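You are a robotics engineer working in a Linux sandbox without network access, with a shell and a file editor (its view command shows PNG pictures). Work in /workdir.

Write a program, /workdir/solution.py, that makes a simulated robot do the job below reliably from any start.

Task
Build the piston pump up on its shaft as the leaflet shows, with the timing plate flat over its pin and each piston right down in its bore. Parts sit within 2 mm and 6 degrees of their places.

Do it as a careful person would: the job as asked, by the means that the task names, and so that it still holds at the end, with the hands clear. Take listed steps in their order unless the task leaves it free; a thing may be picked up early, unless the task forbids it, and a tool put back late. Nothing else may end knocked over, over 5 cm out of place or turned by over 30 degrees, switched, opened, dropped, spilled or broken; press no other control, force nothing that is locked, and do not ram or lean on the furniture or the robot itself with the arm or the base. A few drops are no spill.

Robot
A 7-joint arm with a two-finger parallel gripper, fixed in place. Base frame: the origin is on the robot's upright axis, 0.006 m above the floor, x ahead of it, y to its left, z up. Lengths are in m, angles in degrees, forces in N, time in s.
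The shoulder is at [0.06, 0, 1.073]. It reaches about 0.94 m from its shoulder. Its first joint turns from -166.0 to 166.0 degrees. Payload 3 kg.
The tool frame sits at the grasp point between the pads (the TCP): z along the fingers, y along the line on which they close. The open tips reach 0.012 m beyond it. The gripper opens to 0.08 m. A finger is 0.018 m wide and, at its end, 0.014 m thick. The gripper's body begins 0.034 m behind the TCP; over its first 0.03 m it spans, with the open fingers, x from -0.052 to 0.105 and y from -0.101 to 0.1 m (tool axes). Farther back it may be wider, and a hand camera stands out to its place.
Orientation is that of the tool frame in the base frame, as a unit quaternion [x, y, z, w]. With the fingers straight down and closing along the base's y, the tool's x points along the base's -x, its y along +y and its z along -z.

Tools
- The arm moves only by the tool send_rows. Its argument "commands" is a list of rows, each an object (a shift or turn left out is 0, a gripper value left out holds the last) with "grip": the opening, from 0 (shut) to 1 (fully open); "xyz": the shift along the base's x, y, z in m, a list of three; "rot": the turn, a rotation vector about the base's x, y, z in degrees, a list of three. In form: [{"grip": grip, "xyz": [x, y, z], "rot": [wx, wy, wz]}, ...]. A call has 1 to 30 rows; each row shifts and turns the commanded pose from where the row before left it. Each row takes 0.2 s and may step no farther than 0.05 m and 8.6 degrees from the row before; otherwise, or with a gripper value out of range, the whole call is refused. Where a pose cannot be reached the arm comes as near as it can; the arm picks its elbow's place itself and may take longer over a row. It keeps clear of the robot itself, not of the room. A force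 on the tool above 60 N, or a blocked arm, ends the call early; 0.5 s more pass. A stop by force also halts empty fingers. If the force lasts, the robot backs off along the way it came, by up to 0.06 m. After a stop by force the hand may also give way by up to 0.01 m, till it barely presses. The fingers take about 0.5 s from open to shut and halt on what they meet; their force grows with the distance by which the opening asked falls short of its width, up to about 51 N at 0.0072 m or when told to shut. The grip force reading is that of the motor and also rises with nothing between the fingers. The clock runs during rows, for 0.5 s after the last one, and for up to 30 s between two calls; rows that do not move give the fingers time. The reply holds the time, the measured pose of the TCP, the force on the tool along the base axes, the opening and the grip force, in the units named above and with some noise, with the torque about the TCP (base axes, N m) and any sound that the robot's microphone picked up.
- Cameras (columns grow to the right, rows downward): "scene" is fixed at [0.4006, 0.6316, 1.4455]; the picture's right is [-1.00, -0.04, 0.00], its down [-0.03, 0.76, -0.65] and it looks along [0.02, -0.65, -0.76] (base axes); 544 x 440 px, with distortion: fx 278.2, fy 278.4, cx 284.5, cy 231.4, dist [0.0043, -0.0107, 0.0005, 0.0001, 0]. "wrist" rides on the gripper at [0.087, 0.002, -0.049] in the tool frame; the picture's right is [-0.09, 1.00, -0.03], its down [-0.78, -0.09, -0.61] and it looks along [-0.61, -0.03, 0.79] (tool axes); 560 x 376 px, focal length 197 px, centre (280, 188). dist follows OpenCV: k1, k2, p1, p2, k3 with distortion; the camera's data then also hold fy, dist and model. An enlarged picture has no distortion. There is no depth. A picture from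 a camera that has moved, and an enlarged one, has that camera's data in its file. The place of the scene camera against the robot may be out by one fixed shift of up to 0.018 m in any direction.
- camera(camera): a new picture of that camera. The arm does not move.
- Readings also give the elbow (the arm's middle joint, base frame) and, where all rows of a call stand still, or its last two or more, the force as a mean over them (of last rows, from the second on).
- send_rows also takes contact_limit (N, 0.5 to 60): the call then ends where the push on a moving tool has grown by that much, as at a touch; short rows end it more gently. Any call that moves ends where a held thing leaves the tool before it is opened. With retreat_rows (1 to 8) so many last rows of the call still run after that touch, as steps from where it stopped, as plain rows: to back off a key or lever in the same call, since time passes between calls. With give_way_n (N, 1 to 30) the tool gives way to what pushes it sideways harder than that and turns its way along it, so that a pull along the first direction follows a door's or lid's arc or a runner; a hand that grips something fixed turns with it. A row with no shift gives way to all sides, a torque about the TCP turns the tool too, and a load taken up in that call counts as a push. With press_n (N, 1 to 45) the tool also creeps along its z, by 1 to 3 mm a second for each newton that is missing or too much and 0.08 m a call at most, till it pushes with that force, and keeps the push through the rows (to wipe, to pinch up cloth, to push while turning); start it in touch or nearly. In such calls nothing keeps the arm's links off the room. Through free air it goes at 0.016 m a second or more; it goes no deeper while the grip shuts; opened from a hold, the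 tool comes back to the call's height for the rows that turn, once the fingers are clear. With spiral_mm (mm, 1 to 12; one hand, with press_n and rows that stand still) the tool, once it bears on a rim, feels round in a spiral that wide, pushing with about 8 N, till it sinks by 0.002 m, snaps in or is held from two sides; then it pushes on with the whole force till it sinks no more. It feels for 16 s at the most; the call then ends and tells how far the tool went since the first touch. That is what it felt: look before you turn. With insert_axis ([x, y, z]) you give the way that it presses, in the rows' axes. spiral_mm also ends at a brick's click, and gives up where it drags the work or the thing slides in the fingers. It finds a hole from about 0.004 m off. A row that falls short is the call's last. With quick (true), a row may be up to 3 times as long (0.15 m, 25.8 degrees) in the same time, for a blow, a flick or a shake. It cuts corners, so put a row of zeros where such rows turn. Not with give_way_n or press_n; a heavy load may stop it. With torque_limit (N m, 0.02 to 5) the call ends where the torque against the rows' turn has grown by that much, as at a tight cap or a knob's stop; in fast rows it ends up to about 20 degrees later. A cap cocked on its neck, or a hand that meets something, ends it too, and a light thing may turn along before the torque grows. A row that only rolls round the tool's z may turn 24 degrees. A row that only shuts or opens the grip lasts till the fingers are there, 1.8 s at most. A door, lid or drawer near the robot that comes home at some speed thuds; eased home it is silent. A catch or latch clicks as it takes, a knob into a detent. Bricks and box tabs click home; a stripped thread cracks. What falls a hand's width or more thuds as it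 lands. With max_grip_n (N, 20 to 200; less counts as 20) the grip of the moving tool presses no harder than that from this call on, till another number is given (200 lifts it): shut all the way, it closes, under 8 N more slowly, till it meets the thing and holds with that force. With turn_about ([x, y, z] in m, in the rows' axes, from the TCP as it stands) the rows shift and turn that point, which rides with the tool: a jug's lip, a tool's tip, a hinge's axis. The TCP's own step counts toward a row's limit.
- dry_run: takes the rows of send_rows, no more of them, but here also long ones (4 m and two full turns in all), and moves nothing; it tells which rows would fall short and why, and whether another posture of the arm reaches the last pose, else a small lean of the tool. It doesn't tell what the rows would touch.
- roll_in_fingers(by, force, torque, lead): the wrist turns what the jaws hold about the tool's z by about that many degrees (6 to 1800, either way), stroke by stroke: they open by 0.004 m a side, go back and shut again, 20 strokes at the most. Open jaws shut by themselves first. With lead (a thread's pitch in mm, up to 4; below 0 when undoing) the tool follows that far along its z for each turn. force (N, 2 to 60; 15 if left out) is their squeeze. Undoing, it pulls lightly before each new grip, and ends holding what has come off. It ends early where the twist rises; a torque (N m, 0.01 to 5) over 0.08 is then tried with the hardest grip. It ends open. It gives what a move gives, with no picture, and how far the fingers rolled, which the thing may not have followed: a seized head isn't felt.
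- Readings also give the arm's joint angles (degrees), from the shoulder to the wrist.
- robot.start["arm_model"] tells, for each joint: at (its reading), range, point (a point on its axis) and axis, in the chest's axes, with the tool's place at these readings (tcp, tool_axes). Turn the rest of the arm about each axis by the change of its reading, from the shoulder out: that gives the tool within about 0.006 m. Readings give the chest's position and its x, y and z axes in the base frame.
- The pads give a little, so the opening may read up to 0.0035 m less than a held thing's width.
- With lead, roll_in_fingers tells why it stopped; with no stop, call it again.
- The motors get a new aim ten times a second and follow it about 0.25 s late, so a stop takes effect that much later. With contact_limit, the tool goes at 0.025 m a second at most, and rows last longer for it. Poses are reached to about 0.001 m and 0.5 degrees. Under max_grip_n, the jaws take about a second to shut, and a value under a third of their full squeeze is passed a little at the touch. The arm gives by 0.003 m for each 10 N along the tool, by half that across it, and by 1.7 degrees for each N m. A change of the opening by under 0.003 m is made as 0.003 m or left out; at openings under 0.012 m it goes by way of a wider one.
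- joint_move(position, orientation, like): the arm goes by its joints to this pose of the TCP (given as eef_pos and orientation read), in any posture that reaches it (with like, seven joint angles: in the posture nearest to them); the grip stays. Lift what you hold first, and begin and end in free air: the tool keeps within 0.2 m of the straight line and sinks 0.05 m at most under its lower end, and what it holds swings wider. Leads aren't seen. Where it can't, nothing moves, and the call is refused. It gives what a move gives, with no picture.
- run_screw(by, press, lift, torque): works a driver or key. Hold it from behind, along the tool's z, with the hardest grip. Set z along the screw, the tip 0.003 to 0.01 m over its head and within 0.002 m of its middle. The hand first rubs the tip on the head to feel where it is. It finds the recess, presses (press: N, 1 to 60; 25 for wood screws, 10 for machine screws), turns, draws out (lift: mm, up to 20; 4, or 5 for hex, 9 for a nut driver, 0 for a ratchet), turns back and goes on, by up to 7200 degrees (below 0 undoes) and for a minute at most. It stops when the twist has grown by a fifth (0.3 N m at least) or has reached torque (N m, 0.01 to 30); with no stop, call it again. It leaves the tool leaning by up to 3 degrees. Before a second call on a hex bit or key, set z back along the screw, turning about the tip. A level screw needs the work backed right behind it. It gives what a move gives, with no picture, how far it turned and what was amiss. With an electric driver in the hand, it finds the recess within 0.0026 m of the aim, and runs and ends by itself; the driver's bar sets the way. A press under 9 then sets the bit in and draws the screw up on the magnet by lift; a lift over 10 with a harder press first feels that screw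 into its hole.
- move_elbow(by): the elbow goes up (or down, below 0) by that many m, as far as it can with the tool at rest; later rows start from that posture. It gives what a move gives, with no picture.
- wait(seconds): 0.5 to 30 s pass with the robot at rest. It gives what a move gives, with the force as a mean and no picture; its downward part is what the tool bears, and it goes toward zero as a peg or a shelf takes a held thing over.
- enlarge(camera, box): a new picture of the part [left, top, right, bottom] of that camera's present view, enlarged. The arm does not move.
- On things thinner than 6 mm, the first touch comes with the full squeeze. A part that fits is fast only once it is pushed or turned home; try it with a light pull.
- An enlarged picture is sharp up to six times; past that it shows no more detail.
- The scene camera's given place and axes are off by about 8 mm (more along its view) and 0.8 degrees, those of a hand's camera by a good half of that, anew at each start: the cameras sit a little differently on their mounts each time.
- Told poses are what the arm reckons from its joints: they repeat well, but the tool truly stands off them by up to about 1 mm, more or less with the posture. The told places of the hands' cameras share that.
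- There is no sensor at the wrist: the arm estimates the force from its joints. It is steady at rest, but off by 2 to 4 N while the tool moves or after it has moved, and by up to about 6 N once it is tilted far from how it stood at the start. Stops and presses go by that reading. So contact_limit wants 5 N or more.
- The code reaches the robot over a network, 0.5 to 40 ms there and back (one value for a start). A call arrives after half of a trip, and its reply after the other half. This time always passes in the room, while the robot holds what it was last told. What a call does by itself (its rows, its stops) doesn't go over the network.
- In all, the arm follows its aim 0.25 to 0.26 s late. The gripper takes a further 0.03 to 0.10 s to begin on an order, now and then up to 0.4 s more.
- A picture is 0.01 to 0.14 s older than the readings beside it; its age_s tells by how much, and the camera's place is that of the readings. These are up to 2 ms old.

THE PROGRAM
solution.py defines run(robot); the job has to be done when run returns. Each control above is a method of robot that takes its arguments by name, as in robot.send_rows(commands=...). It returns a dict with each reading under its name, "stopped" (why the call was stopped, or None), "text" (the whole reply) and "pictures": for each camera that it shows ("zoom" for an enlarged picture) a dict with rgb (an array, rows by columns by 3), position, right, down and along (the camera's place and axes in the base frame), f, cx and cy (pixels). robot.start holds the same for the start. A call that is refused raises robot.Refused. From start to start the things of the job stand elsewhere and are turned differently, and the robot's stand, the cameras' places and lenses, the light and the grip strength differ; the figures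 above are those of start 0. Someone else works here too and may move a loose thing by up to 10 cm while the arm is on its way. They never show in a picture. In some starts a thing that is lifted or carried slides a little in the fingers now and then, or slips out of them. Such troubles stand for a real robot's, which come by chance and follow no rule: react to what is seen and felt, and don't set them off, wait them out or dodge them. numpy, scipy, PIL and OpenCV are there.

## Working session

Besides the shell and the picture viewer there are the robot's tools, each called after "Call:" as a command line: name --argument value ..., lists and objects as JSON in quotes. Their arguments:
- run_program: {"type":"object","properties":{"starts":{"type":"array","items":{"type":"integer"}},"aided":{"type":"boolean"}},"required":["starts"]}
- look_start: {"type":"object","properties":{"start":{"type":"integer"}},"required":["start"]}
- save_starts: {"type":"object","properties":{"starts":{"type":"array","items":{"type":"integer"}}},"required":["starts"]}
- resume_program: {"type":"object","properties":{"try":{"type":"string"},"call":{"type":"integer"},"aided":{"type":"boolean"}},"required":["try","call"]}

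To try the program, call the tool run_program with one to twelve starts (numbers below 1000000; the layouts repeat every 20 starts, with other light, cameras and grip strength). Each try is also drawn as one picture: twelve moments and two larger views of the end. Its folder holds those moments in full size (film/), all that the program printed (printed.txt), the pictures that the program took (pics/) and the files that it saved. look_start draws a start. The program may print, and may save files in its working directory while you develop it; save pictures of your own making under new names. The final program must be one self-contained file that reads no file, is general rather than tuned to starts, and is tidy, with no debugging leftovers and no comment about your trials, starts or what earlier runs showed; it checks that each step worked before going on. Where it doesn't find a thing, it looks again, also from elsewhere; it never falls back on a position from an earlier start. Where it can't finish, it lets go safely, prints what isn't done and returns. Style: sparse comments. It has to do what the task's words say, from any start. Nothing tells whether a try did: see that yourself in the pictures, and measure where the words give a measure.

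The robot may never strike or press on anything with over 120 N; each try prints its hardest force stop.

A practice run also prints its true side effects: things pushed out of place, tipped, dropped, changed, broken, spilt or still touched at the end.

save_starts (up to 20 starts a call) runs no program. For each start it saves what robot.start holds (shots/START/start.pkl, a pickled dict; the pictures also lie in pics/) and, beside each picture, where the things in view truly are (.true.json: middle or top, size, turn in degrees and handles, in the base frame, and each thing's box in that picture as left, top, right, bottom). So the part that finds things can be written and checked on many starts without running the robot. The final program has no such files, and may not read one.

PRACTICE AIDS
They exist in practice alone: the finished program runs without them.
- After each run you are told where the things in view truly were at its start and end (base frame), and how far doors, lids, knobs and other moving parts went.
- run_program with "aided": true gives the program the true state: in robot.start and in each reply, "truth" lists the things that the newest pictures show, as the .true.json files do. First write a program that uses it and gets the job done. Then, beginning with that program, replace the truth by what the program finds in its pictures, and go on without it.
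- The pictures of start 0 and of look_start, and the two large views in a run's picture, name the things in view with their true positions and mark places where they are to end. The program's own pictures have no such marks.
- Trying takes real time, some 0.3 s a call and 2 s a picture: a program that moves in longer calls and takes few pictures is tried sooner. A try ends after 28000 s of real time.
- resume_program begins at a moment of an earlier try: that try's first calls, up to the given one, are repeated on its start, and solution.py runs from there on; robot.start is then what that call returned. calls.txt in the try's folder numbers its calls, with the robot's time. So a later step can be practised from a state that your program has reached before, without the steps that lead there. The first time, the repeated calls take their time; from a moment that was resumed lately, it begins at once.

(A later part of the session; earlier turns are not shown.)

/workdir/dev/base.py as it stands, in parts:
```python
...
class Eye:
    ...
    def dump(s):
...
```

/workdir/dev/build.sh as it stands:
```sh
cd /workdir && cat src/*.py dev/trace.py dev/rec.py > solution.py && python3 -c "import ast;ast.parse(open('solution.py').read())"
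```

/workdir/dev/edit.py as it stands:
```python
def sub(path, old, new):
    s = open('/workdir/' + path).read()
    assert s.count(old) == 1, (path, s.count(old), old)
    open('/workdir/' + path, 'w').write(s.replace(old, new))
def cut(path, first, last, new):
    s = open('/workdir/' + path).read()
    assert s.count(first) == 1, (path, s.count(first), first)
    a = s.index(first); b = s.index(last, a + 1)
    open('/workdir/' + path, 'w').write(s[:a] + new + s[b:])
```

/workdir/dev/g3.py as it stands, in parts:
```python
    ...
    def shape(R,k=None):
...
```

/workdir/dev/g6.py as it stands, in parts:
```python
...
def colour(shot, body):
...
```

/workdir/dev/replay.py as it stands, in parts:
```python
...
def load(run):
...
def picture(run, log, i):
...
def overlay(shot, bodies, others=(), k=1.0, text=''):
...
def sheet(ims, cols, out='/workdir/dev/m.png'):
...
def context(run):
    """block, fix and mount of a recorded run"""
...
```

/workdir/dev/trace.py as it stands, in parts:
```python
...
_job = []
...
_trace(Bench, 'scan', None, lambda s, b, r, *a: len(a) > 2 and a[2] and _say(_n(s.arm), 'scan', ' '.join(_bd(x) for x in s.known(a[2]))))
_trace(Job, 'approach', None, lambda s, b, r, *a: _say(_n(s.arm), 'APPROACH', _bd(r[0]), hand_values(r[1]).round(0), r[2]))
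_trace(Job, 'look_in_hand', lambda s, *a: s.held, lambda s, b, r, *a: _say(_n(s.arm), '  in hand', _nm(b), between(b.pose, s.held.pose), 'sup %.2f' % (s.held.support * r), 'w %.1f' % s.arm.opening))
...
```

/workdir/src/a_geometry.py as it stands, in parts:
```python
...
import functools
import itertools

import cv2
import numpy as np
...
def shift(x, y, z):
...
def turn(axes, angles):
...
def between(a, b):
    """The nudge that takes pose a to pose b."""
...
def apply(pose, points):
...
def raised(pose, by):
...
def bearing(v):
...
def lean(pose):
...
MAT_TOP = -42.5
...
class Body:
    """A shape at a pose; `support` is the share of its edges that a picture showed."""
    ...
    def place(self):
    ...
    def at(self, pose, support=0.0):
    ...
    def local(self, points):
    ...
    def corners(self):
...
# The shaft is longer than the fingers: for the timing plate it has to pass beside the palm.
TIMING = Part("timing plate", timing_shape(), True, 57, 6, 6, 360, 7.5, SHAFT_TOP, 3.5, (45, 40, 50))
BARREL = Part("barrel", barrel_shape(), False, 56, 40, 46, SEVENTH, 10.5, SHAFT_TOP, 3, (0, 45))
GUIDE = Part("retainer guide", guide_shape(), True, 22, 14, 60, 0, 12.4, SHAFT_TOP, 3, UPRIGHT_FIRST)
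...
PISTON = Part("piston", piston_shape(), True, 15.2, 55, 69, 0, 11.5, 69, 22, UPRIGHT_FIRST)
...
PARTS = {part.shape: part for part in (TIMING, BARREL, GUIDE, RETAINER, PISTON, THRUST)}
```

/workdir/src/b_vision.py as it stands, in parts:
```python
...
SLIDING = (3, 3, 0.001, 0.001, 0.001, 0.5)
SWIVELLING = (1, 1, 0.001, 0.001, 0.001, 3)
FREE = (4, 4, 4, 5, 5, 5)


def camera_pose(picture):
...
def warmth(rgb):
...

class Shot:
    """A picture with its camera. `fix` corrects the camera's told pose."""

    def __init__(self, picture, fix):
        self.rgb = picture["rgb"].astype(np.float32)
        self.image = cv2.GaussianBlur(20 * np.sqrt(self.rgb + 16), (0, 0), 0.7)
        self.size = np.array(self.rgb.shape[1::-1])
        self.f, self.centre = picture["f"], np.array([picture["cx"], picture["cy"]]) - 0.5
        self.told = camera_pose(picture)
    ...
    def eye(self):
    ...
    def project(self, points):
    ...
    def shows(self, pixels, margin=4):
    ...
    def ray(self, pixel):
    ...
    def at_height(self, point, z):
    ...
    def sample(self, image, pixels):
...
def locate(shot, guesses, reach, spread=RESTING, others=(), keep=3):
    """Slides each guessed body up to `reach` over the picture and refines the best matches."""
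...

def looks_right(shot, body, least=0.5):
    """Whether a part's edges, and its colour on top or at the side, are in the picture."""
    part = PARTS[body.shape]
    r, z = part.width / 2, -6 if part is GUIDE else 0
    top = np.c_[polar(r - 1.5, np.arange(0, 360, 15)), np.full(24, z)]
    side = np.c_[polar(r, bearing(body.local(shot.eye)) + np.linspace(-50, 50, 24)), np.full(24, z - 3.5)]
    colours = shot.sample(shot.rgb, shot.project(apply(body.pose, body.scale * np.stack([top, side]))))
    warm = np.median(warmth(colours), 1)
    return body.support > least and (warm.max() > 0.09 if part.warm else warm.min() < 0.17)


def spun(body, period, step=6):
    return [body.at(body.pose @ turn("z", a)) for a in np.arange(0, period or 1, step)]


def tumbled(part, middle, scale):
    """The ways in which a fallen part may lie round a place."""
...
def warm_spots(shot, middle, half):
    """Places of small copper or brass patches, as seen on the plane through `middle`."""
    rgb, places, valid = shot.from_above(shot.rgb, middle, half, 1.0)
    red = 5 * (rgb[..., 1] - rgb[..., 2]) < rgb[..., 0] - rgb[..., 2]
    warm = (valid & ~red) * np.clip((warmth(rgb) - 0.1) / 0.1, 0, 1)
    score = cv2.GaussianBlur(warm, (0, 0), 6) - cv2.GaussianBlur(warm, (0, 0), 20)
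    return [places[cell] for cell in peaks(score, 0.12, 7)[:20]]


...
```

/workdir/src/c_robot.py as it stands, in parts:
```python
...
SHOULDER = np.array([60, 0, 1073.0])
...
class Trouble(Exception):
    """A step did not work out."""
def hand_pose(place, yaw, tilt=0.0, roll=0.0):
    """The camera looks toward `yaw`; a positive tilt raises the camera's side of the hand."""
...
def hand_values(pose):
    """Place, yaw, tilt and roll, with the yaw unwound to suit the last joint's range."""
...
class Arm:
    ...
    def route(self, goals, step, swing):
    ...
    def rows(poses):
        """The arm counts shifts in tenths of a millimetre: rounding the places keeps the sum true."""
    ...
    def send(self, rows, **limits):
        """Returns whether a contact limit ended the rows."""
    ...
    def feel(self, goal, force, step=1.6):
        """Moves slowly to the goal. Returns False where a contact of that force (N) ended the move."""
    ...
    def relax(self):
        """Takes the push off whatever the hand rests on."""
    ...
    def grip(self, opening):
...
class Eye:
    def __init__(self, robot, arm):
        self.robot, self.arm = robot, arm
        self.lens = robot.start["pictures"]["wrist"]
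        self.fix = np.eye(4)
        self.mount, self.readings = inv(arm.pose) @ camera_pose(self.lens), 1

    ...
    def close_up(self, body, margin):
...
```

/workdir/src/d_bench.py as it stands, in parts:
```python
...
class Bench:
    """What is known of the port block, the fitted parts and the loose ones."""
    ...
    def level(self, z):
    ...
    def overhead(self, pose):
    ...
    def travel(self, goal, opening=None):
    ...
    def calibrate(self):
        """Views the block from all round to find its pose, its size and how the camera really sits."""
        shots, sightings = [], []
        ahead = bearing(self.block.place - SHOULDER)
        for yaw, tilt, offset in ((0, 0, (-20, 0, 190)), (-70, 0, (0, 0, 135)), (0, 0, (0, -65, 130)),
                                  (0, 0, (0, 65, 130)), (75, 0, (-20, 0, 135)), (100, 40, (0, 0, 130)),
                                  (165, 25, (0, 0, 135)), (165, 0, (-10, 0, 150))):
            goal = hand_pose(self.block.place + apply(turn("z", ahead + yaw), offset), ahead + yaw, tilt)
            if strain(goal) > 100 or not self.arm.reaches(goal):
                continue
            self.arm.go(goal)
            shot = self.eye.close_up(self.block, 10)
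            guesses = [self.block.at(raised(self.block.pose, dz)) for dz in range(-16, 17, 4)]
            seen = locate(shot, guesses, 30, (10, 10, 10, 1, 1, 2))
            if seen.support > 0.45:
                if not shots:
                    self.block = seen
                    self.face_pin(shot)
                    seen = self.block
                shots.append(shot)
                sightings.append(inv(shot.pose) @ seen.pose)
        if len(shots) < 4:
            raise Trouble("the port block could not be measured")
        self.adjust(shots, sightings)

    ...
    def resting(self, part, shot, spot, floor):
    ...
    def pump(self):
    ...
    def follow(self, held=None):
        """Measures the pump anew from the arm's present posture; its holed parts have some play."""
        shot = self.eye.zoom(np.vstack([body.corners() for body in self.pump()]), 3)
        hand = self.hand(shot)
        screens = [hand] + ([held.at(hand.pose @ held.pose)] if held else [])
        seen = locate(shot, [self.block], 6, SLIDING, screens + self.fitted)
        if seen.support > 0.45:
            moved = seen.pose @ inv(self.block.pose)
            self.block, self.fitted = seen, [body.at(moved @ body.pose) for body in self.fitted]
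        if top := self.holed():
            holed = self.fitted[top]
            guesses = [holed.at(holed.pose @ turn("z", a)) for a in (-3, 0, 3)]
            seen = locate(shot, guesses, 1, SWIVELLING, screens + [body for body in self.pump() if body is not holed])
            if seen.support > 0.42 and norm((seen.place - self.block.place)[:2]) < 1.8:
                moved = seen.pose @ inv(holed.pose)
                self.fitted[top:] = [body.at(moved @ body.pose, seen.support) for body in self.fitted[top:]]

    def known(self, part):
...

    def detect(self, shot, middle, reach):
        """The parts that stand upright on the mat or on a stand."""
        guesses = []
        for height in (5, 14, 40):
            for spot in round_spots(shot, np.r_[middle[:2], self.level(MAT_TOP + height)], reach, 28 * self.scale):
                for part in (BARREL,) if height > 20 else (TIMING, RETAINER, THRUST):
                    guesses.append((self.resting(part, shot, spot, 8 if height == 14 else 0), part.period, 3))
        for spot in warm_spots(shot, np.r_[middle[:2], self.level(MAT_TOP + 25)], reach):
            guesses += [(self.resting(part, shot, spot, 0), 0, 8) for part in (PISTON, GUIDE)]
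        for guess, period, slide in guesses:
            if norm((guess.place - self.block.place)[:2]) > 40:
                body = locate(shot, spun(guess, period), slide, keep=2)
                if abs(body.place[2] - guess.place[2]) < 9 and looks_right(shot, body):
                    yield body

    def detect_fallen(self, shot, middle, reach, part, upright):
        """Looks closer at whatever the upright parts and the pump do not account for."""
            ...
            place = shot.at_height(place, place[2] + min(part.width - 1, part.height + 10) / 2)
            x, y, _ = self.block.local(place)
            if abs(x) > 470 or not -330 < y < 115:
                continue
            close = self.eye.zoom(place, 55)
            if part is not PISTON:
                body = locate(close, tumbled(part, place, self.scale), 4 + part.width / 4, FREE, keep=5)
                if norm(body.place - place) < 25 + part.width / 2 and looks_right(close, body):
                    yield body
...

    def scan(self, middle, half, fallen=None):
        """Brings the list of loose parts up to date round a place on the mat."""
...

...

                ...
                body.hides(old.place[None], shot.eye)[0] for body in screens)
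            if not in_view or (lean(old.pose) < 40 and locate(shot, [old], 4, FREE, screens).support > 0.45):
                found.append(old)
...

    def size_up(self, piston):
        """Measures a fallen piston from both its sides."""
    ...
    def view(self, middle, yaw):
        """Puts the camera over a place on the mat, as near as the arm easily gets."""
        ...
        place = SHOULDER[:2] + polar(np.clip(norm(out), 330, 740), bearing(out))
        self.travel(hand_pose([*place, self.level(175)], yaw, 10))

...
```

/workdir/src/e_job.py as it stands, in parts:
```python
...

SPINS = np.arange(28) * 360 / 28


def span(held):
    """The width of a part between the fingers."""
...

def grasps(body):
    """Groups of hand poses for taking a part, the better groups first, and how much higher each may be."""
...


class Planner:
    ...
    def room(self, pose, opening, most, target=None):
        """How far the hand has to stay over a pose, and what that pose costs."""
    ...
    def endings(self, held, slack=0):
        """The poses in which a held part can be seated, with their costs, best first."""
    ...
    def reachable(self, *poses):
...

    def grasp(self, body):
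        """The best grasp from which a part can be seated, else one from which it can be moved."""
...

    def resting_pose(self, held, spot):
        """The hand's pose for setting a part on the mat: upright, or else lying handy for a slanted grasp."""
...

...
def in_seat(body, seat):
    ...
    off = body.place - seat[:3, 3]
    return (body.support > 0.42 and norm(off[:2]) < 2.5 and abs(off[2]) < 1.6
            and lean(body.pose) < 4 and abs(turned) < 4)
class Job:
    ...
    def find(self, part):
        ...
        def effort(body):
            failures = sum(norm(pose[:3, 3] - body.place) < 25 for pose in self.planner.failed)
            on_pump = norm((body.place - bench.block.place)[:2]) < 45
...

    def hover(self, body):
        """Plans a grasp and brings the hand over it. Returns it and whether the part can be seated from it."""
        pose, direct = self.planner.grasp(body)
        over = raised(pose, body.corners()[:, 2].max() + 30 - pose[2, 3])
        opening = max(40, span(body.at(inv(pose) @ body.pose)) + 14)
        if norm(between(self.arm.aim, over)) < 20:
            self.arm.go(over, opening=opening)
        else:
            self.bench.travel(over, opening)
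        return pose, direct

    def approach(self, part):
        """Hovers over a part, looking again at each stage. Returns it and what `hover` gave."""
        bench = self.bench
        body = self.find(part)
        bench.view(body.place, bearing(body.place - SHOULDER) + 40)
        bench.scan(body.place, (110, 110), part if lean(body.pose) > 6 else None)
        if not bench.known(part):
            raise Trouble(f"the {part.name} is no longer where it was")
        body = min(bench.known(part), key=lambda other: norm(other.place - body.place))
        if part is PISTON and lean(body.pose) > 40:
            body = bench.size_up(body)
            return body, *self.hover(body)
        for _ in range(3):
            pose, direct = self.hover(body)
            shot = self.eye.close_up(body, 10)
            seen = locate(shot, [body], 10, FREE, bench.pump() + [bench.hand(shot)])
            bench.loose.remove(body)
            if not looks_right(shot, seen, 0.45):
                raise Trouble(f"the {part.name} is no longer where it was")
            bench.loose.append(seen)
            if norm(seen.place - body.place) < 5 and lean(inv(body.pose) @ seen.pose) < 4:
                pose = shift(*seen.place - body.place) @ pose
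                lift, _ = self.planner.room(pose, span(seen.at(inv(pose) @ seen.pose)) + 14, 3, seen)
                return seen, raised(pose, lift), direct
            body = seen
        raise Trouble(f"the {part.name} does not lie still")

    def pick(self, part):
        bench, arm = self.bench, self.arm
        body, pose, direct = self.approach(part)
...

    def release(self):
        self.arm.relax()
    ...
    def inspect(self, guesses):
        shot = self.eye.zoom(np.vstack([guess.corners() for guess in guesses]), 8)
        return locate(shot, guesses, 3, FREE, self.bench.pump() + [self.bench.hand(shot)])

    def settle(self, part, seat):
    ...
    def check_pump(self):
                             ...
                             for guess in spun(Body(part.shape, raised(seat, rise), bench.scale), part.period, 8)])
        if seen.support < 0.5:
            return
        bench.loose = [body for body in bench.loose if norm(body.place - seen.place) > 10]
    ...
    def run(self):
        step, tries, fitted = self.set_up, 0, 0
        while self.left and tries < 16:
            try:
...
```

View /workdir/runs/020_start4/film.png

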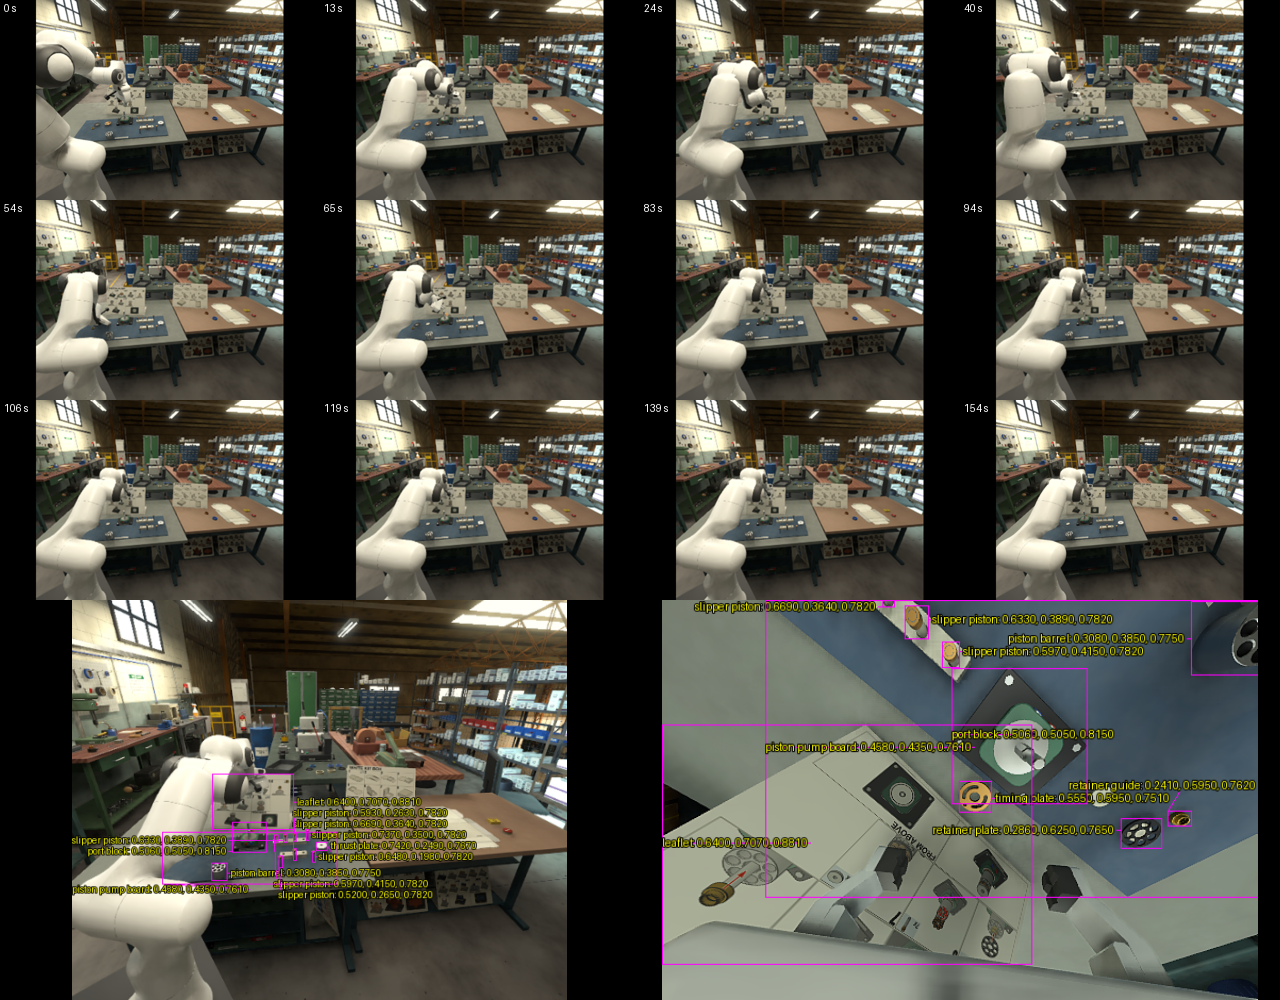

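```bash
cd /workdir && cat > dev/t7.py <<'E'
exec(open('/workdir/dev/replay.py').read())
log,block,shot,hand=context('020_start14')
ims=[]
P=[(674,150),(699,114),(723,79)]
for i in (30,96,110,186,286,466):
    while log[i][0]!='enlarge': i-=1
    s=shot(i); bodies=[]
    for xy,part,z in [(p,PISTON,798.5) for p in P]+[((473,212),GUIDE,760.5)]:
        g=Body(part.shape,shift(*xy,z),block.scale)
        if s.shows(s.project(g.place),10):
            b=locate(s,[g],3); bodies.append(b); print(i,part.name,(b.place-g.place).round(1),'%.2f'%b.support,looks_right(s,b,0),end=' | ')
    ims.append(overlay(s,[],k=0.9,text=str(i))); print('grain %.1f'%s.grain)
sheet(ims,3)
E
python3 dev/t7.py
```

```text
30 piston [ 0.5  1.7 -1.9] 0.38 True | 30 piston [ 0.2  0.2 -0.4] 0.42 True | grain 2.1
96 retainer guide [-0.2 -0.6  1.1] 0.49 True | grain 2.3
110 retainer guide [ 0.2 -0.3 -0.4] 0.53 True | grain 2.7
185 piston [ 1.2  1.  -1.5] 0.39 True | 185 piston [ 6.5  2.3 -1.5] 0.16 False | 185 piston [-1.1 -1.2  1.8] 0.24 True | grain 2.3
286 piston [ 1.1  2.3 -2.3] 0.39 True | 286 piston [0.1 0.1 0.1] 0.42 True | grain 2.1
466 piston [0.2 0.1 0.2] 0.57 True | grain 2.1
```

View /workdir/dev/m.png

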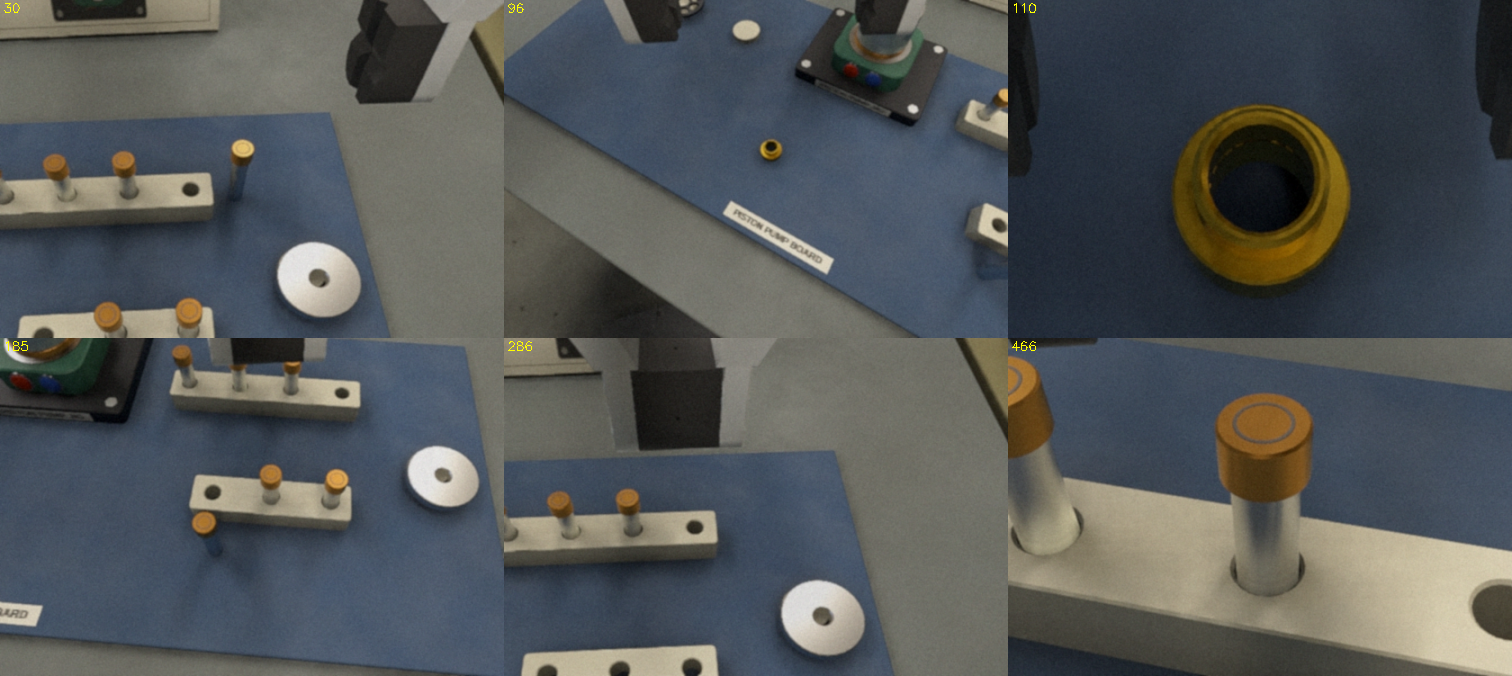

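```bash
cd /workdir && cat > dev/sup.py <<'E'
import re,sys,collections
d=collections.defaultdict(list)
for r in sys.argv[1:]:
    m=collections.defaultdict(list)
    for l in open(r+'/trace.txt'):
        w=l.split()
        if 'APPROACH' in l: m['appr '+w[2][:4]].append(float(w[4][:-1]))
        elif 'in hand' in l: m['hand '+w[3]].append(float(re.findall(r'sup (\S+)',l)[0]))
        elif 'inspect' in l: m['insp '+w[2]].append(float(re.findall(r'sup (\S+)',l)[0]))
        elif 'follow' in l:
            for k,v in zip(('block','holed'),re.findall(r'sup (\S+)',l)): m['foll '+k].append(float(v))
        elif 'survey' in l and int(w[0][1:])<45:
            for k,v in zip(w[2::2],w[3::2]): m['surv '+k].append(float(v))
    for k in m: d[k].append((min(m[k]),r.split('start')[1]))
for k in sorted(d): print(k,' '.join('%.2f(%s)'%x for x in sorted(d[k])[:5]))
E
python3 dev/sup.py runs/016_* runs/020_start1*; sed -n '/^#26[0-9] /,/^#30[0-9] /p;/^#38[0-9] /,/^#43[0-9] /p' runs/020_start15/trace.txt | cut -c1-170; grep -B2 -A1 feel13 runs/020_start16/trace.txt | head -14 | cut -c1-110
```

```text
appr barr 0.63(14) 0.69(16) 0.73(4) 0.75(13) 0.78(10)
appr guid 0.63(14) 0.70(4) 0.72(16) 0.78(10) 0.78(13)
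appr pist 0.00(15) 0.52(14) 0.60(10) 0.63(13) 0.63(4)
appr reta 0.60(14) 0.64(4) 0.72(13) 0.72(16) 0.75(11)
appr thru 0.69(16) 0.74(10) 0.74(13) 0.75(8) 0.76(11)
appr timi 0.67(14) 0.73(4) 0.74(16) 0.77(13) 0.78(15)
foll block 0.46(8) 0.61(12) 0.61(13) 0.62(16) 0.63(14)
foll holed 0.44(4) 0.46(14) 0.52(16) 0.53(10) 0.55(13)
hand barr 0.58(14) 0.65(16) 0.67(13) 0.69(4) 0.70(10)
hand guid 0.52(14) 0.58(16) 0.60(4) 0.61(10) 0.61(13)
hand pist 0.00(14) 0.00(16) 0.00(17) 0.51(4) 0.56(9)
hand reta 0.56(14) 0.62(4) 0.65(16) 0.68(10) 0.69(13)
hand thru 0.62(12) 0.63(11) 0.63(16) 0.65(15) 0.65(17)
hand timi 0.63(14) 0.70(16) 0.70(4) 0.73(12) 0.74(15)
insp barr 0.67(14) 0.71(16) 0.75(4) 0.78(13) 0.79(12)
insp guid 0.54(14) 0.59(4) 0.61(16) 0.67(10) 0.68(13)
insp pist 0.26(14) 0.37(4) 0.72(16) 0.72(9) 0.73(10)
insp reta 0.62(14) 0.68(4) 0.71(16) 0.73(10) 0.74(13)
insp thru 0.68(16) 0.68(9) 0.69(10) 0.70(11) 0.70(13)
insp timi 0.71(14) 0.82(16) 0.82(17) 0.82(4) 0.83(15)
surv barr 0.73(14) 0.75(17) 0.76(11) 0.76(12) 0.79(13)
surv guid 0.57(14) 0.61(16) 0.69(4) 0.71(10) 0.74(8)
surv pist 0.50(16) 0.51(12) 0.51(4) 0.53(10) 0.53(9)
surv reta 0.55(14) 0.62(16) 0.67(4) 0.69(13) 0.71(10)
surv thru 0.70(13) 0.70(14) 0.70(16) 0.70(8) 0.71(4)
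surv timi 0.62(16) 0.63(14) 0.70(4) 0.71(11) 0.71(13)
#260 APPROACH pist(678,127,795 l0 0.76) [678. 128. 796.  52.   0.  -0.] True
#262   feel6 ok [-0.16  0.02  0.73] [0.4, 2.7, 1.2]
#265   feel22 ok [-0.06  0.42  0.02] [1.0, 2.1, -0.5]
#267 TROUBLE stopped in row 9: the held thing left the tool; the commanded pose is now the measured one [632. 195. 948.  84.   0.  -0.]
#277 APPROACH pist(646,175,795 l0 0.75) [647. 175. 796.  62.   0.  -0.] True
#279   feel6 ok [ 0.06 -0.04 -0.34] [-0.2, 1.2, -0.4]
#282   feel22 ok [ 0.16 -0.04  0.06] [-0.1, 0.3, -1.1]
#284 TROUBLE stopped in row 9: the held thing left the tool; the commanded pose is now the measured one [607. 231. 948.  93.   0.  -0.]
#293 scan pist(778,122,793 l0 0.57) pist(565,238,747 l89 0.00)
#297 scan pist(777,123,793 l0 0.74) pist(563,240,747 l89 0.00)
#302 APPROACH pist(777,123,795 l0 0.83) [777. 123. 795.  51.   0.   0.] True
#380 survey thru 0.74
#382 scan 
#383 scan 
#386 scan pist(565,240,747 l89 0.00)
#388 scan pist(564,240,747 l89 0.00)
#391 scan pist(571,236,747 l90 0.00)
#392 scan pist(571,236,747 l90 0.00)
#394 scan pist(571,236,747 l90 0.00)
#395 scan pist(571,236,747 l90 0.00)
#395 survey thru 0.78 pist 0.00
#398 scan pist(565,238,747 l90 0.00)
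#404 APPROACH pist(564,237,748 l88 0.00) [587. 227. 753. 156.  -0.   0.] False
#406   feel6 ok [0.42 0.01 0.44] [0.4, 1.7, 0.2]
#409   feel22 ok [-0.28 -0.59  0.22] [-0.1, 2.0, -1.4]
#409 PUT DOWN
#412   in hand pist [ 0.24 -0.21 -1.34  0.   -0.52  0.16] sup 0.62 w 10.6
#415   feel6 ok [ 0.53 -0.24  0.32] [0.5, 2.1, 0.7]
#420 scan pist(493,201,747 l89 0.00)
#423 scan pist(492,202,747 l89 0.00)
#431 APPROACH pist(492,201,748 l88 0.00) [495. 199. 756. -45. -20.   0.] True
#55   follow [-0.18  0.07 -0.  ] sup 0.62
#56   in hand timi [ 0.1   0.72 -0.06 -0.31  0.25 -0.62] sup 0.70 w 53.5
#59   feel13 ok [ 0.13 -0.28 -0.33] [0.9, -1.2, -2.6]
#60   in hand timi [-0.16  0.03  0.04  0.18 -0.01  0.19] sup 0.72 w 53.5
--
#91   follow [ 0.06 -0.29 -0.02] sup 0.74
#92   in hand barr [ 0.22 -0.49 -0.16 -0.01  0.19  0.1 ] sup 0.65 w 53.3
#95   feel13 ok [0.28 0.25 0.14] [0.4, -1.6, -5.1]
#96   in hand barr [-0.01 -0.   -0.02 -0.08  0.18 -0.06] sup 0.66 w 53.3
--
#112   follow [-0.14  0.13  0.06] sup 0.77 [0.37 0.25] -0.2 sup 0.60
#113   in hand guid [-0.17 -0.18  1.27 -0.57  0.7  -5.25] sup 0.70 w 19.4
#115   feel13 ok [0.28 0.25 0.07] [1.0, -1.6, -0.6]
#116   in hand guid [ 0.28  0.01 -0.16  0.08 -0.09  5.91] sup 0.58 w 19.4
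```

```bash
cd /workdir && python3 - <<'E'
exec(open('/workdir/dev/edit.py').read())
V='src/b_vision.py'
sub(V,'''    red = 5 * (rgb[..., 1] - rgb[..., 2]) < rgb[..., 0] - rgb[..., 2]
    warm = (valid & ~red) * np.clip((warmth(rgb) - 0.1) / 0.1, 0, 1)
''','''    warm = valid * coppery(rgb)
''')
sub(V,'''class Shot:''','''def coppery(rgb):
    """How surely (0 to 1) a colour is that of copper or brass."""
    red = 5 * (rgb[..., 1] - rgb[..., 2]) < rgb[..., 0] - rgb[..., 2]
    return ~red * np.clip((warmth(rgb) - 0.1) / 0.1, 0, 1)


class Shot:''')
sub(V,'''def spun(''','''def colour_match(shot, body):
    """How exactly (0 to 1) a piston's head or the guide covers a patch of its colour."""
    pixels = shot.project(body.corners()[body.shape.edges[:, 2] > -15])
    middle, step = pixels.mean(0), np.ptp(pixels, axis=0).max() / 40
    model = np.zeros((64, 64), np.uint8)
    cv2.fillConvexPoly(model, cv2.convexHull(np.int32((pixels - middle) / step + 32.5)), 1)
    patch = coppery(shot.sample(shot.rgb, middle + step * np.dstack(np.meshgrid(*[np.arange(-32, 32)] * 2))))
    return np.minimum(model, patch).sum() / np.maximum(model, patch).sum()


def spun(''')
E
cat > dev/t8.py <<'E'
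exec(open('/workdir/dev/replay.py').read())
import collections
res=collections.defaultdict(list)
def truth(n):
    out=[]
    for f in glob.glob(f'/workdir/shots/{n}/pics/*.true.json'):
        d=json.load(open(f)); out+=d if isinstance(d,list) else d.get('things',d)
    return [(t['name'],1000*np.array(t['centre'])) for t in out]
jobs=[(os.path.basename(r),range(26,40),None) for r in sorted(glob.glob('runs/016_*')+glob.glob('runs/020_start1*')+glob.glob('runs/013_start[13]'))]
jobs+=[('016_start4',(231,233),(350,372,762)),('020_start15',(292,296,385,387,390,397),(567,237,748)),('019_start4',(4,7,10),(381,367,762))]
for run,ids,lying in jobs:
    log,block,shot,hand=context(run); bench=Bench(None,None); bench.block=block
    T=[(n,c+[0,0,22 if 'slipper' in n else 0]) for n,c in truth(run.split('start')[1]) if n in('slipper piston','retainer guide','timing plate')]
    if lying: T=[('lying',np.array(lying))]
    for i in ids:
        if log[i][0]!='enlarge': continue
        s=shot(i); m=s.at_height(s.eye+s.ray(s.size/2),bench.level(MAT_TOP+25))
        for spot in warm_spots(s,m,210):
            n,c=min(T,key=lambda t:norm(s.at_height(spot,t[1][2])-t[1]))
            if norm(s.at_height(spot,c[2])-c)>(35 if 'timing' in n else 9):
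                x,y,_=block.local(spot); n='other' if abs(x)<470 and -330<y<115 else 'outside'
                if lying: continue
            r=[]
            for part in (PISTON,GUIDE):
                g=bench.resting(part,s,spot,0); b=locate(s,[g],8,keep=2); r+=[b.support,colour_match(s,b)]
            if s.shows(s.project(spot),25): res[n].append(r+[int(run.split('start')[1]),i])
pickle.dump(res,open('dev/iou.pkl','wb'))
for n,v in res.items():
    v=np.array(v); p,g=v[:,:2].mean(1),v[:,2:4].mean(1); q=[0,5,25,50,95,100]
    print(n,len(v),'\n  as piston',np.percentile(p,q),'iou',np.percentile(v[:,1],q),'\n  as guide',np.percentile(g,q),'iou',np.percentile(v[:,3],q),'diff',np.percentile(p-g,q))
E
python3 dev/t8.py
```

```text
slipper piston 163 
  as piston [0.44 0.55 0.65 0.7  0.79 0.8 ] iou [0.28 0.46 0.73 0.81 0.9  0.92] 
  as guide [0.26 0.32 0.42 0.47 0.56 0.61] iou [0.21 0.35 0.55 0.63 0.74 0.77] diff [0.13 0.15 0.19 0.22 0.3  0.37]
other 3 
  as piston [0.17 0.18 0.23 0.3  0.34 0.35] iou [0.17 0.19 0.29 0.42 0.51 0.51] 
  as guide [0.17 0.18 0.23 0.29 0.32 0.33] iou [0.15 0.17 0.25 0.35 0.41 0.42] diff [-0.   -0.    0.    0.    0.02  0.02]
retainer guide 25 
  as piston [0.49 0.49 0.52 0.54 0.57 0.58] iou [0.46 0.55 0.61 0.65 0.72 0.74] 
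  as guide [0.6  0.61 0.68 0.72 0.77 0.78] iou [0.41 0.5  0.69 0.72 0.8  0.81] diff [-0.23 -0.22 -0.2  -0.18 -0.11 -0.1 ]
timing plate 65 
  as piston [0.09 0.16 0.2  0.25 0.3  0.31] iou [0.1  0.17 0.19 0.25 0.47 0.48] 
  as guide [0.15 0.19 0.21 0.23 0.3  0.31] iou [0.13 0.19 0.22 0.26 0.46 0.48] diff [-0.15 -0.07 -0.04 -0.    0.09  0.1 ]
outside 9 
  as piston [0.1  0.1  0.13 0.13 0.17 0.17] iou [0.08 0.09 0.13 0.14 0.21 0.22] 
  as guide [0.11 0.11 0.13 0.17 0.19 0.19] iou [0.08 0.09 0.1  0.14 0.23 0.24] diff [-0.06 -0.05 -0.03 -0.01 -0.    0.  ]
lying 9 
  as piston [0.07 0.09 0.14 0.26 0.28 0.29] iou [0.05 0.05 0.19 0.35 0.41 0.42] 
  as guide [0.19 0.19 0.2  0.22 0.26 0.26] iou [0.24 0.24 0.25 0.29 0.31 0.31] diff [-0.13 -0.11 -0.05  0.02  0.05  0.06]
```

```bash
cd /workdir && python3 - <<'E'
exec(open('/workdir/dev/edit.py').read())
V='src/b_vision.py'; B='src/d_bench.py'; J='src/e_job.py'; R='src/c_robot.py'; T='dev/trace.py'; G='src/a_geometry.py'
sub(V,'''def looks_right(shot, body, least=0.5):
    """Whether a part's edges, and its colour on top or at the side, are in the picture."""''','''def colour_fits(shot, body):
    """Whether a part has its colour on top or at the side."""''')
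sub(V,'return body.support > least and (warm.max() > 0.09 if part.warm else warm.min() < 0.17)','return warm.max() > 0.09 if part.warm else warm.min() < 0.17')
sub(V,'''def spun(''','''def judged(shot, body):
    """A loose part with a support that also heeds its colour."""
    if PARTS[body.shape] in (PISTON, GUIDE):
        return body.at(body.pose, (body.support + colour_match(shot, body)) / 2)
    return body.at(body.pose, body.support * colour_fits(shot, body))


def spun(''')
sub(V,'FREE = (4, 4, 4, 5, 5, 5)\n','FREE = (4, 4, 4, 5, 5, 5)\nLIKELY, SURE = 0.41, 0.48\n')
sub(B,'''            if norm((guess.place - self.block.place)[:2]) > 40:
                body = locate(shot, spun(guess, period), slide, keep=2)
                if abs(body.place[2] - guess.place[2]) < 9 and looks_right(shot, body):''','''            if norm((guess.place - self.block.place)[:2]) > 40 and self.near_mat(guess.place):
                body = judged(shot, locate(shot, spun(guess, period), slide, keep=2))
                if abs(body.place[2] - guess.place[2]) < 9 and body.support > SURE:''')
sub(B,'''            x, y, _ = self.block.local(place)
            if abs(x) > 470 or not -330 < y < 115:
''','''            if not self.near_mat(place):
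''')
sub(B,'''    def detect(self''','''    def near_mat(self, place):
        x, y, _ = self.block.local(place)
        return abs(x) < 470 and -330 < y < 160

    def detect(self''')
sub(B,'''                body = locate(close, tumbled(part, place, self.scale), 4 + part.width / 4, FREE, keep=5)
                if norm(body.place - place) < 25 + part.width / 2 and looks_right(close, body):''','''                body = judged(close, locate(close, tumbled(part, place, self.scale), 4 + part.width / 4, FREE, keep=5))
                if norm(body.place - place) < 25 + part.width / 2 and body.support > SURE:''')
sub(B,'locate(shot, [old], 4, FREE, screens).support > 0.45','judged(shot, locate(shot, [old], 4, FREE)).support > LIKELY')
sub(B,'''        if seen.support > 0.45:
            moved = seen.pose @ inv(self.block.pose)''','''        if seen.support < LIKELY:
            guesses = [self.block.at(self.block.pose @ turn("z", a)) for a in range(-30, 31, 3)]
            far = locate(self.eye.close_up(self.block, 100), guesses, 110, SLIDING, [hand])
            seen = far if far.support > SURE else seen
        if seen.support > LIKELY:
            moved = seen.pose @ inv(self.block.pose)''')
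sub(B,'if seen.support > 0.42 and norm','if seen.support > LIKELY and norm')
sub(B,'''            if seen.support > 0.45:
                if not shots:''','''            if seen.support > LIKELY:
                if not shots:''')
sub(B,'''self.travel(hand_pose([*place, self.level(175)], yaw, 10))''','''self.travel(hand_pose([*place, self.level(175)], yaw, 10))''')
sub(R,'self.lens = robot.start["pictures"]["wrist"]','self.lens = robot.camera(camera="wrist")["pictures"]["wrist"]')
sub(G,'(45, 40, 50))','(45, 40, 50, 0, 20, -20))')
sub(G,'3, (0, 45))','3, (0, 45, 20, -20))')
sub(G,'import itertools\n','import itertools\nfrom collections import namedtuple\n')
sub(J,'SPINS = np.arange(28) * 360 / 28\n','''SPINS = np.arange(28) * 360 / 28
# `direct`: the part can be seated without setting it down for another grasp.
Grasp = namedtuple("Grasp", "pose opening direct")
''')
sub(J,'''def grasps(body):''','''def alike(a, b):
    """Whether two grasps put the fingertips in much the same places."""
    tips = [apply(grasp.pose, [[0, side * (grasp.opening / 2 + 7), 5] for side in (-1, 1)])[:, :2] for grasp in (a, b)]
    return min(norm(tips[0] - other, axis=1).max() for other in (tips[1], tips[1][::-1])) < 3 + a.opening / 15


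def grasps(body):''')
cut(J,'    def grasp(self, body):','    def resting_pose','''    def best_grasp(self, body, spare):
        """The best grasp from which a part can be seated, else one from which it can be moved."""
        groups, most = grasps(body)
        best, least, others = None, np.inf, []
        for rank, group in enumerate(groups):
            picks = []
            for pose in group:
                opening = span(body.at(inv(pose) @ body.pose)) + spare
                lift, cost = self.room(pose, opening, most, body)
                grasp = Grasp(raised(pose, lift), opening, False)
                if cost < np.inf:
                    picks.append((cost + 4 * rank + 300 * sum(alike(grasp, other) for other in self.failed), grasp))
            picks.sort(key=lambda pick: pick[0])
            others += picks[:2]
            for cost, grasp in picks[:None if body.shape is TIMING.shape else 3]:
                held = body.at(inv(grasp.pose) @ body.pose)
                for more, end in self.endings(held)[:2] if cost < least else ():
                    if cost + more < least - 1 and self.reachable(grasp.pose, end @ inv(held.pose)):
                        best, least = (cost, grasp._replace(direct=True)), cost + more
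            if best and best[0] < 4 * rank + 8:
                break
        for cost, grasp in sorted(others, key=lambda pick: pick[0]):
            if (not best or cost + 200 < best[0]) and self.reachable(grasp.pose):
                return cost, grasp
        return best or (np.inf, None)

    def grasp(self, body):
        """Opens the fingers less where there is no other way."""
        cost, grasp = self.best_grasp(body, 14)
        if cost > 300:
            grasp = min((cost, grasp), self.best_grasp(body, 6), key=lambda pick: pick[0])[1]
        if not grasp:
            raise Trouble(f"there is no way to take the {PARTS[body.shape].name}")
        return grasp

''')
sub(J,'body.support > 0.42 and','body.support > LIKELY and')
sub(J,'norm(pose[:3, 3] - body.place) < 25 for pose in self.planner.failed','norm(grasp.pose[:3, 3] - body.place) < 25 for grasp in self.planner.failed')
cut(J,'    def hover(self, body):','    def release','''    def hover(self, body):
        """Plans a grasp and brings the hand over it."""
        grasp = self.planner.grasp(body)
        over = raised(grasp.pose, body.corners()[:, 2].max() + 30 - grasp.pose[2, 3])
        if norm(between(self.arm.aim, over)) < 20:
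            self.arm.go(over, opening=max(40, grasp.opening))
        else:
            self.bench.travel(over, max(40, grasp.opening))
        return grasp

    def approach(self, part):
        """Hovers over a part, looking again at each stage. Returns it and its grasp."""
        bench = self.bench
        body = self.find(part)
        bench.view(body.place, bearing(body.place - SHOULDER) + 40)
        bench.scan(body.place, (110, 110), part if lean(body.pose) > 6 else None)
        if not bench.known(part):
            raise Trouble(f"the {part.name} is no longer where it was")
        body = min(bench.known(part), key=lambda other: norm(other.place - body.place))
        if part is PISTON and lean(body.pose) > 40:
            body = bench.size_up(body)
            return body, self.hover(body)
        for _ in range(3):
            grasp = self.hover(body)
            shot = self.eye.close_up(body, 10)
            seen = judged(shot, locate(shot, [body], 10, FREE, bench.pump() + [bench.hand(shot)]))
            bench.loose.remove(body)
            if seen.support < LIKELY:
                raise Trouble(f"the {part.name} is no longer where it was")
            bench.loose.append(seen)
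            if norm(seen.place - body.place) < 5 and lean(inv(body.pose) @ seen.pose) < 4:
                pose = shift(*seen.place - body.place) @ grasp.pose
                lift, _ = self.planner.room(pose, grasp.opening, 3, seen)
                return seen, grasp._replace(pose=raised(pose, lift))
            body = seen
        raise Trouble(f"the {part.name} does not lie still")

    def pick(self, part):
        """Returns whether the part can be seated as it is held."""
        bench, arm = self.bench, self.arm
        body, grasp = self.approach(part)
        pose = grasp.pose
        width = span(body.at(inv(pose) @ body.pose))
        clear = raised(pose, arm.aim[2, 3] - pose[2, 3])
        arm.go(raised(clear, -4), opening=grasp.opening)
        self.planner.failed.append(grasp)
        arm.feel(pose, 6, step=2)
        arm.relax()
        if arm.pose[2, 3] > pose[2, 3] + 2.2:
            raise Trouble(f"the hand met something on its way down to the {part.name}")
        bench.loose.remove(body)
        arm.grip(width + 3)
        self.held = body.at(inv(arm.pose) @ body.pose)
        arm.grip(0)
        if abs(arm.opening + 1.2 - width) > 4:
            self.held = None
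            raise Trouble(f"the fingers missed the {part.name}")
        if norm((body.place - bench.block.place)[:2]) < 45:
            clear = raised(bench.overhead(pose), -20)
        if not arm.feel(clear, 22, step=5):
            arm.feel(pose, 10)
            self.held = None
            raise Trouble(f"the {part.name} is caught on something")
        self.planner.failed.clear()
        return grasp.direct

    def look_in_hand(self):
        """Measures how the part sits between the fingers. Returns whether it was made out."""
        expected, best, least = self.held.at(self.arm.pose @ self.held.pose), None, LIKELY
        for margin, slide, swings in ((7, 5, (-4, 0, 4)), (25, 15, range(-80, 81, 4))):
            shot = self.eye.close_up(expected, margin)
            hand = self.bench.hand(shot)
            guesses = [self.held.at(hand.pose @ turn("y", a) @ self.held.pose) for a in swings]
            seen = locate(shot, guesses, slide, FREE, [hand] + self.bench.pump())
            if seen.support > least:
                best = seen.at(inv(hand.pose) @ seen.pose, seen.support)
            if seen.support > SURE:
                break
            least = max(SURE, seen.support + 0.05)
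        self.held = best or self.held
        return bool(best)

''')
sub(J,'''        return locate(shot, guesses, 3, FREE, self.bench.pump() + [self.bench.hand(shot)])
''','''        seen = locate(shot, guesses, 3, FREE, self.bench.pump() + [self.bench.hand(shot)])
        return seen.at(seen.pose, seen.support * colour_fits(shot, seen))
''')
sub(J,'if seen.support < 0.5:\n            return','if seen.support < SURE:\n            return')
sub(J,'tries < 16','tries < 24')
sub(T,"hand_values(r[1]).round(0), r[2]","hand_values(r[1].pose).round(0), round(r[1].opening), r[1].direct")
E
cat > dev/fault.py <<'E'


# ---- development fault injection: opens the fingers during a carry
def _inject():
    rng, count = [], {}
    go = Arm.go
    def faulty(self, *goals, step=40.0, opening=None):
        job = _job[0]
        if not rng: rng.append(np.random.default_rng(int(1e4 * abs(sum(self.robot.start['eef_pos']))) + SEED))
        if job.held and len(goals) == 3:
            part = PARTS[job.held.shape]
            if count.get(part, 0) < (3 if part is PISTON else 1) and rng[0].random() < (0.4 if part is PISTON else 0.8):
                count[part] = count.get(part, 0) + 1
                poses = self.route(goals, step, 7.5); rows = self.rows(poses + [poses[-1]] * 2)
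                k = int(rng[0].integers(3, len(rows) - 2)); rows = rows[:k + 2][:30]
                rows[min(k, 29)]['grip'] = float(min((span(job.held) + 4) / 80, 1))
                self.send(rows); self.aim = poses[min(len(rows), len(poses) - 1)]
                raise Trouble('FAULT ' + part.name)
        return go(self, *goals, step=step, opening=opening)
    Arm.go = faulty
_inject()
print = lambda *a, _p=print, **k: _p(*a, **k) if k or str(a[0]).startswith('Not') else None
E
sh dev/build.sh
```

```text
(no output)
```

Call:
resume_program --try "020_start4" --call 59 --aided true

```text
start 4: the program ran to its end; ended at 845 s after 626 calls; force stops 0; side effects: none; picture: runs/021_start4/film.png
truly, at the start (base frame, m): timing plate middle [0.365, 0.57, 0.766], turned 5.0 degrees; piston barrel middle [0.308, 0.385, 0.775], turned 62.0 degrees; retainer guide middle [0.241, 0.595, 0.762], turned 56.0 degrees; retainer plate middle [0.286, 0.625, 0.765], turned -24.0 degrees; thrust plate middle [0.742, 0.249, 0.767], turned -86.0 degrees; slipper piston middle [0.597, 0.415, 0.782], turned -35.0 degrees; slipper piston middle [0.633, 0.389, 0.782], turned -35.0 degrees; slipper piston middle [0.669, 0.364, 0.782], turned -35.0 degrees; slipper piston middle [0.737, 0.35, 0.782], turned 42.0 degrees; slipper piston middle [0.52, 0.265, 0.782], turned 1.0 degrees; slipper piston middle [0.593, 0.263, 0.782], turned -152.0 degrees; slipper piston middle [0.648, 0.198, 0.782], turned 71.0 degrees; piston pump board middle [0.458, 0.435, 0.761], turned -35.0 degrees; port block middle [0.506, 0.505, 0.815], turned -35.0 degrees
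truly, at the end (base frame, m): timing plate middle [0.507, 0.505, 0.799], turned 145.0 degrees; piston barrel middle [0.508, 0.506, 0.821], turned 68.0 degrees; retainer plate middle [0.508, 0.506, 0.85], turned -34.0 degrees; thrust plate middle [0.508, 0.506, 0.867], turned -57.0 degrees; slipper piston middle [0.52, 0.493, 0.836], turned -8.0 degrees; slipper piston middle [0.492, 0.497, 0.837], turned -83.0 degrees; slipper piston middle [0.505, 0.488, 0.836], turned -145.0 degrees; port block middle [0.507, 0.506, 0.815], turned -35.0 degrees; piston pump board middle [0.458, 0.436, 0.761], turned -35.0 degrees; leaflet middle [0.64, 0.707, 0.881], turned -43.0 degrees
stopped in row 3: the held thing left the tool; the commanded pose is now the measured one
stopped in row 15: the held thing left the tool; the commanded pose is now the measured one
```

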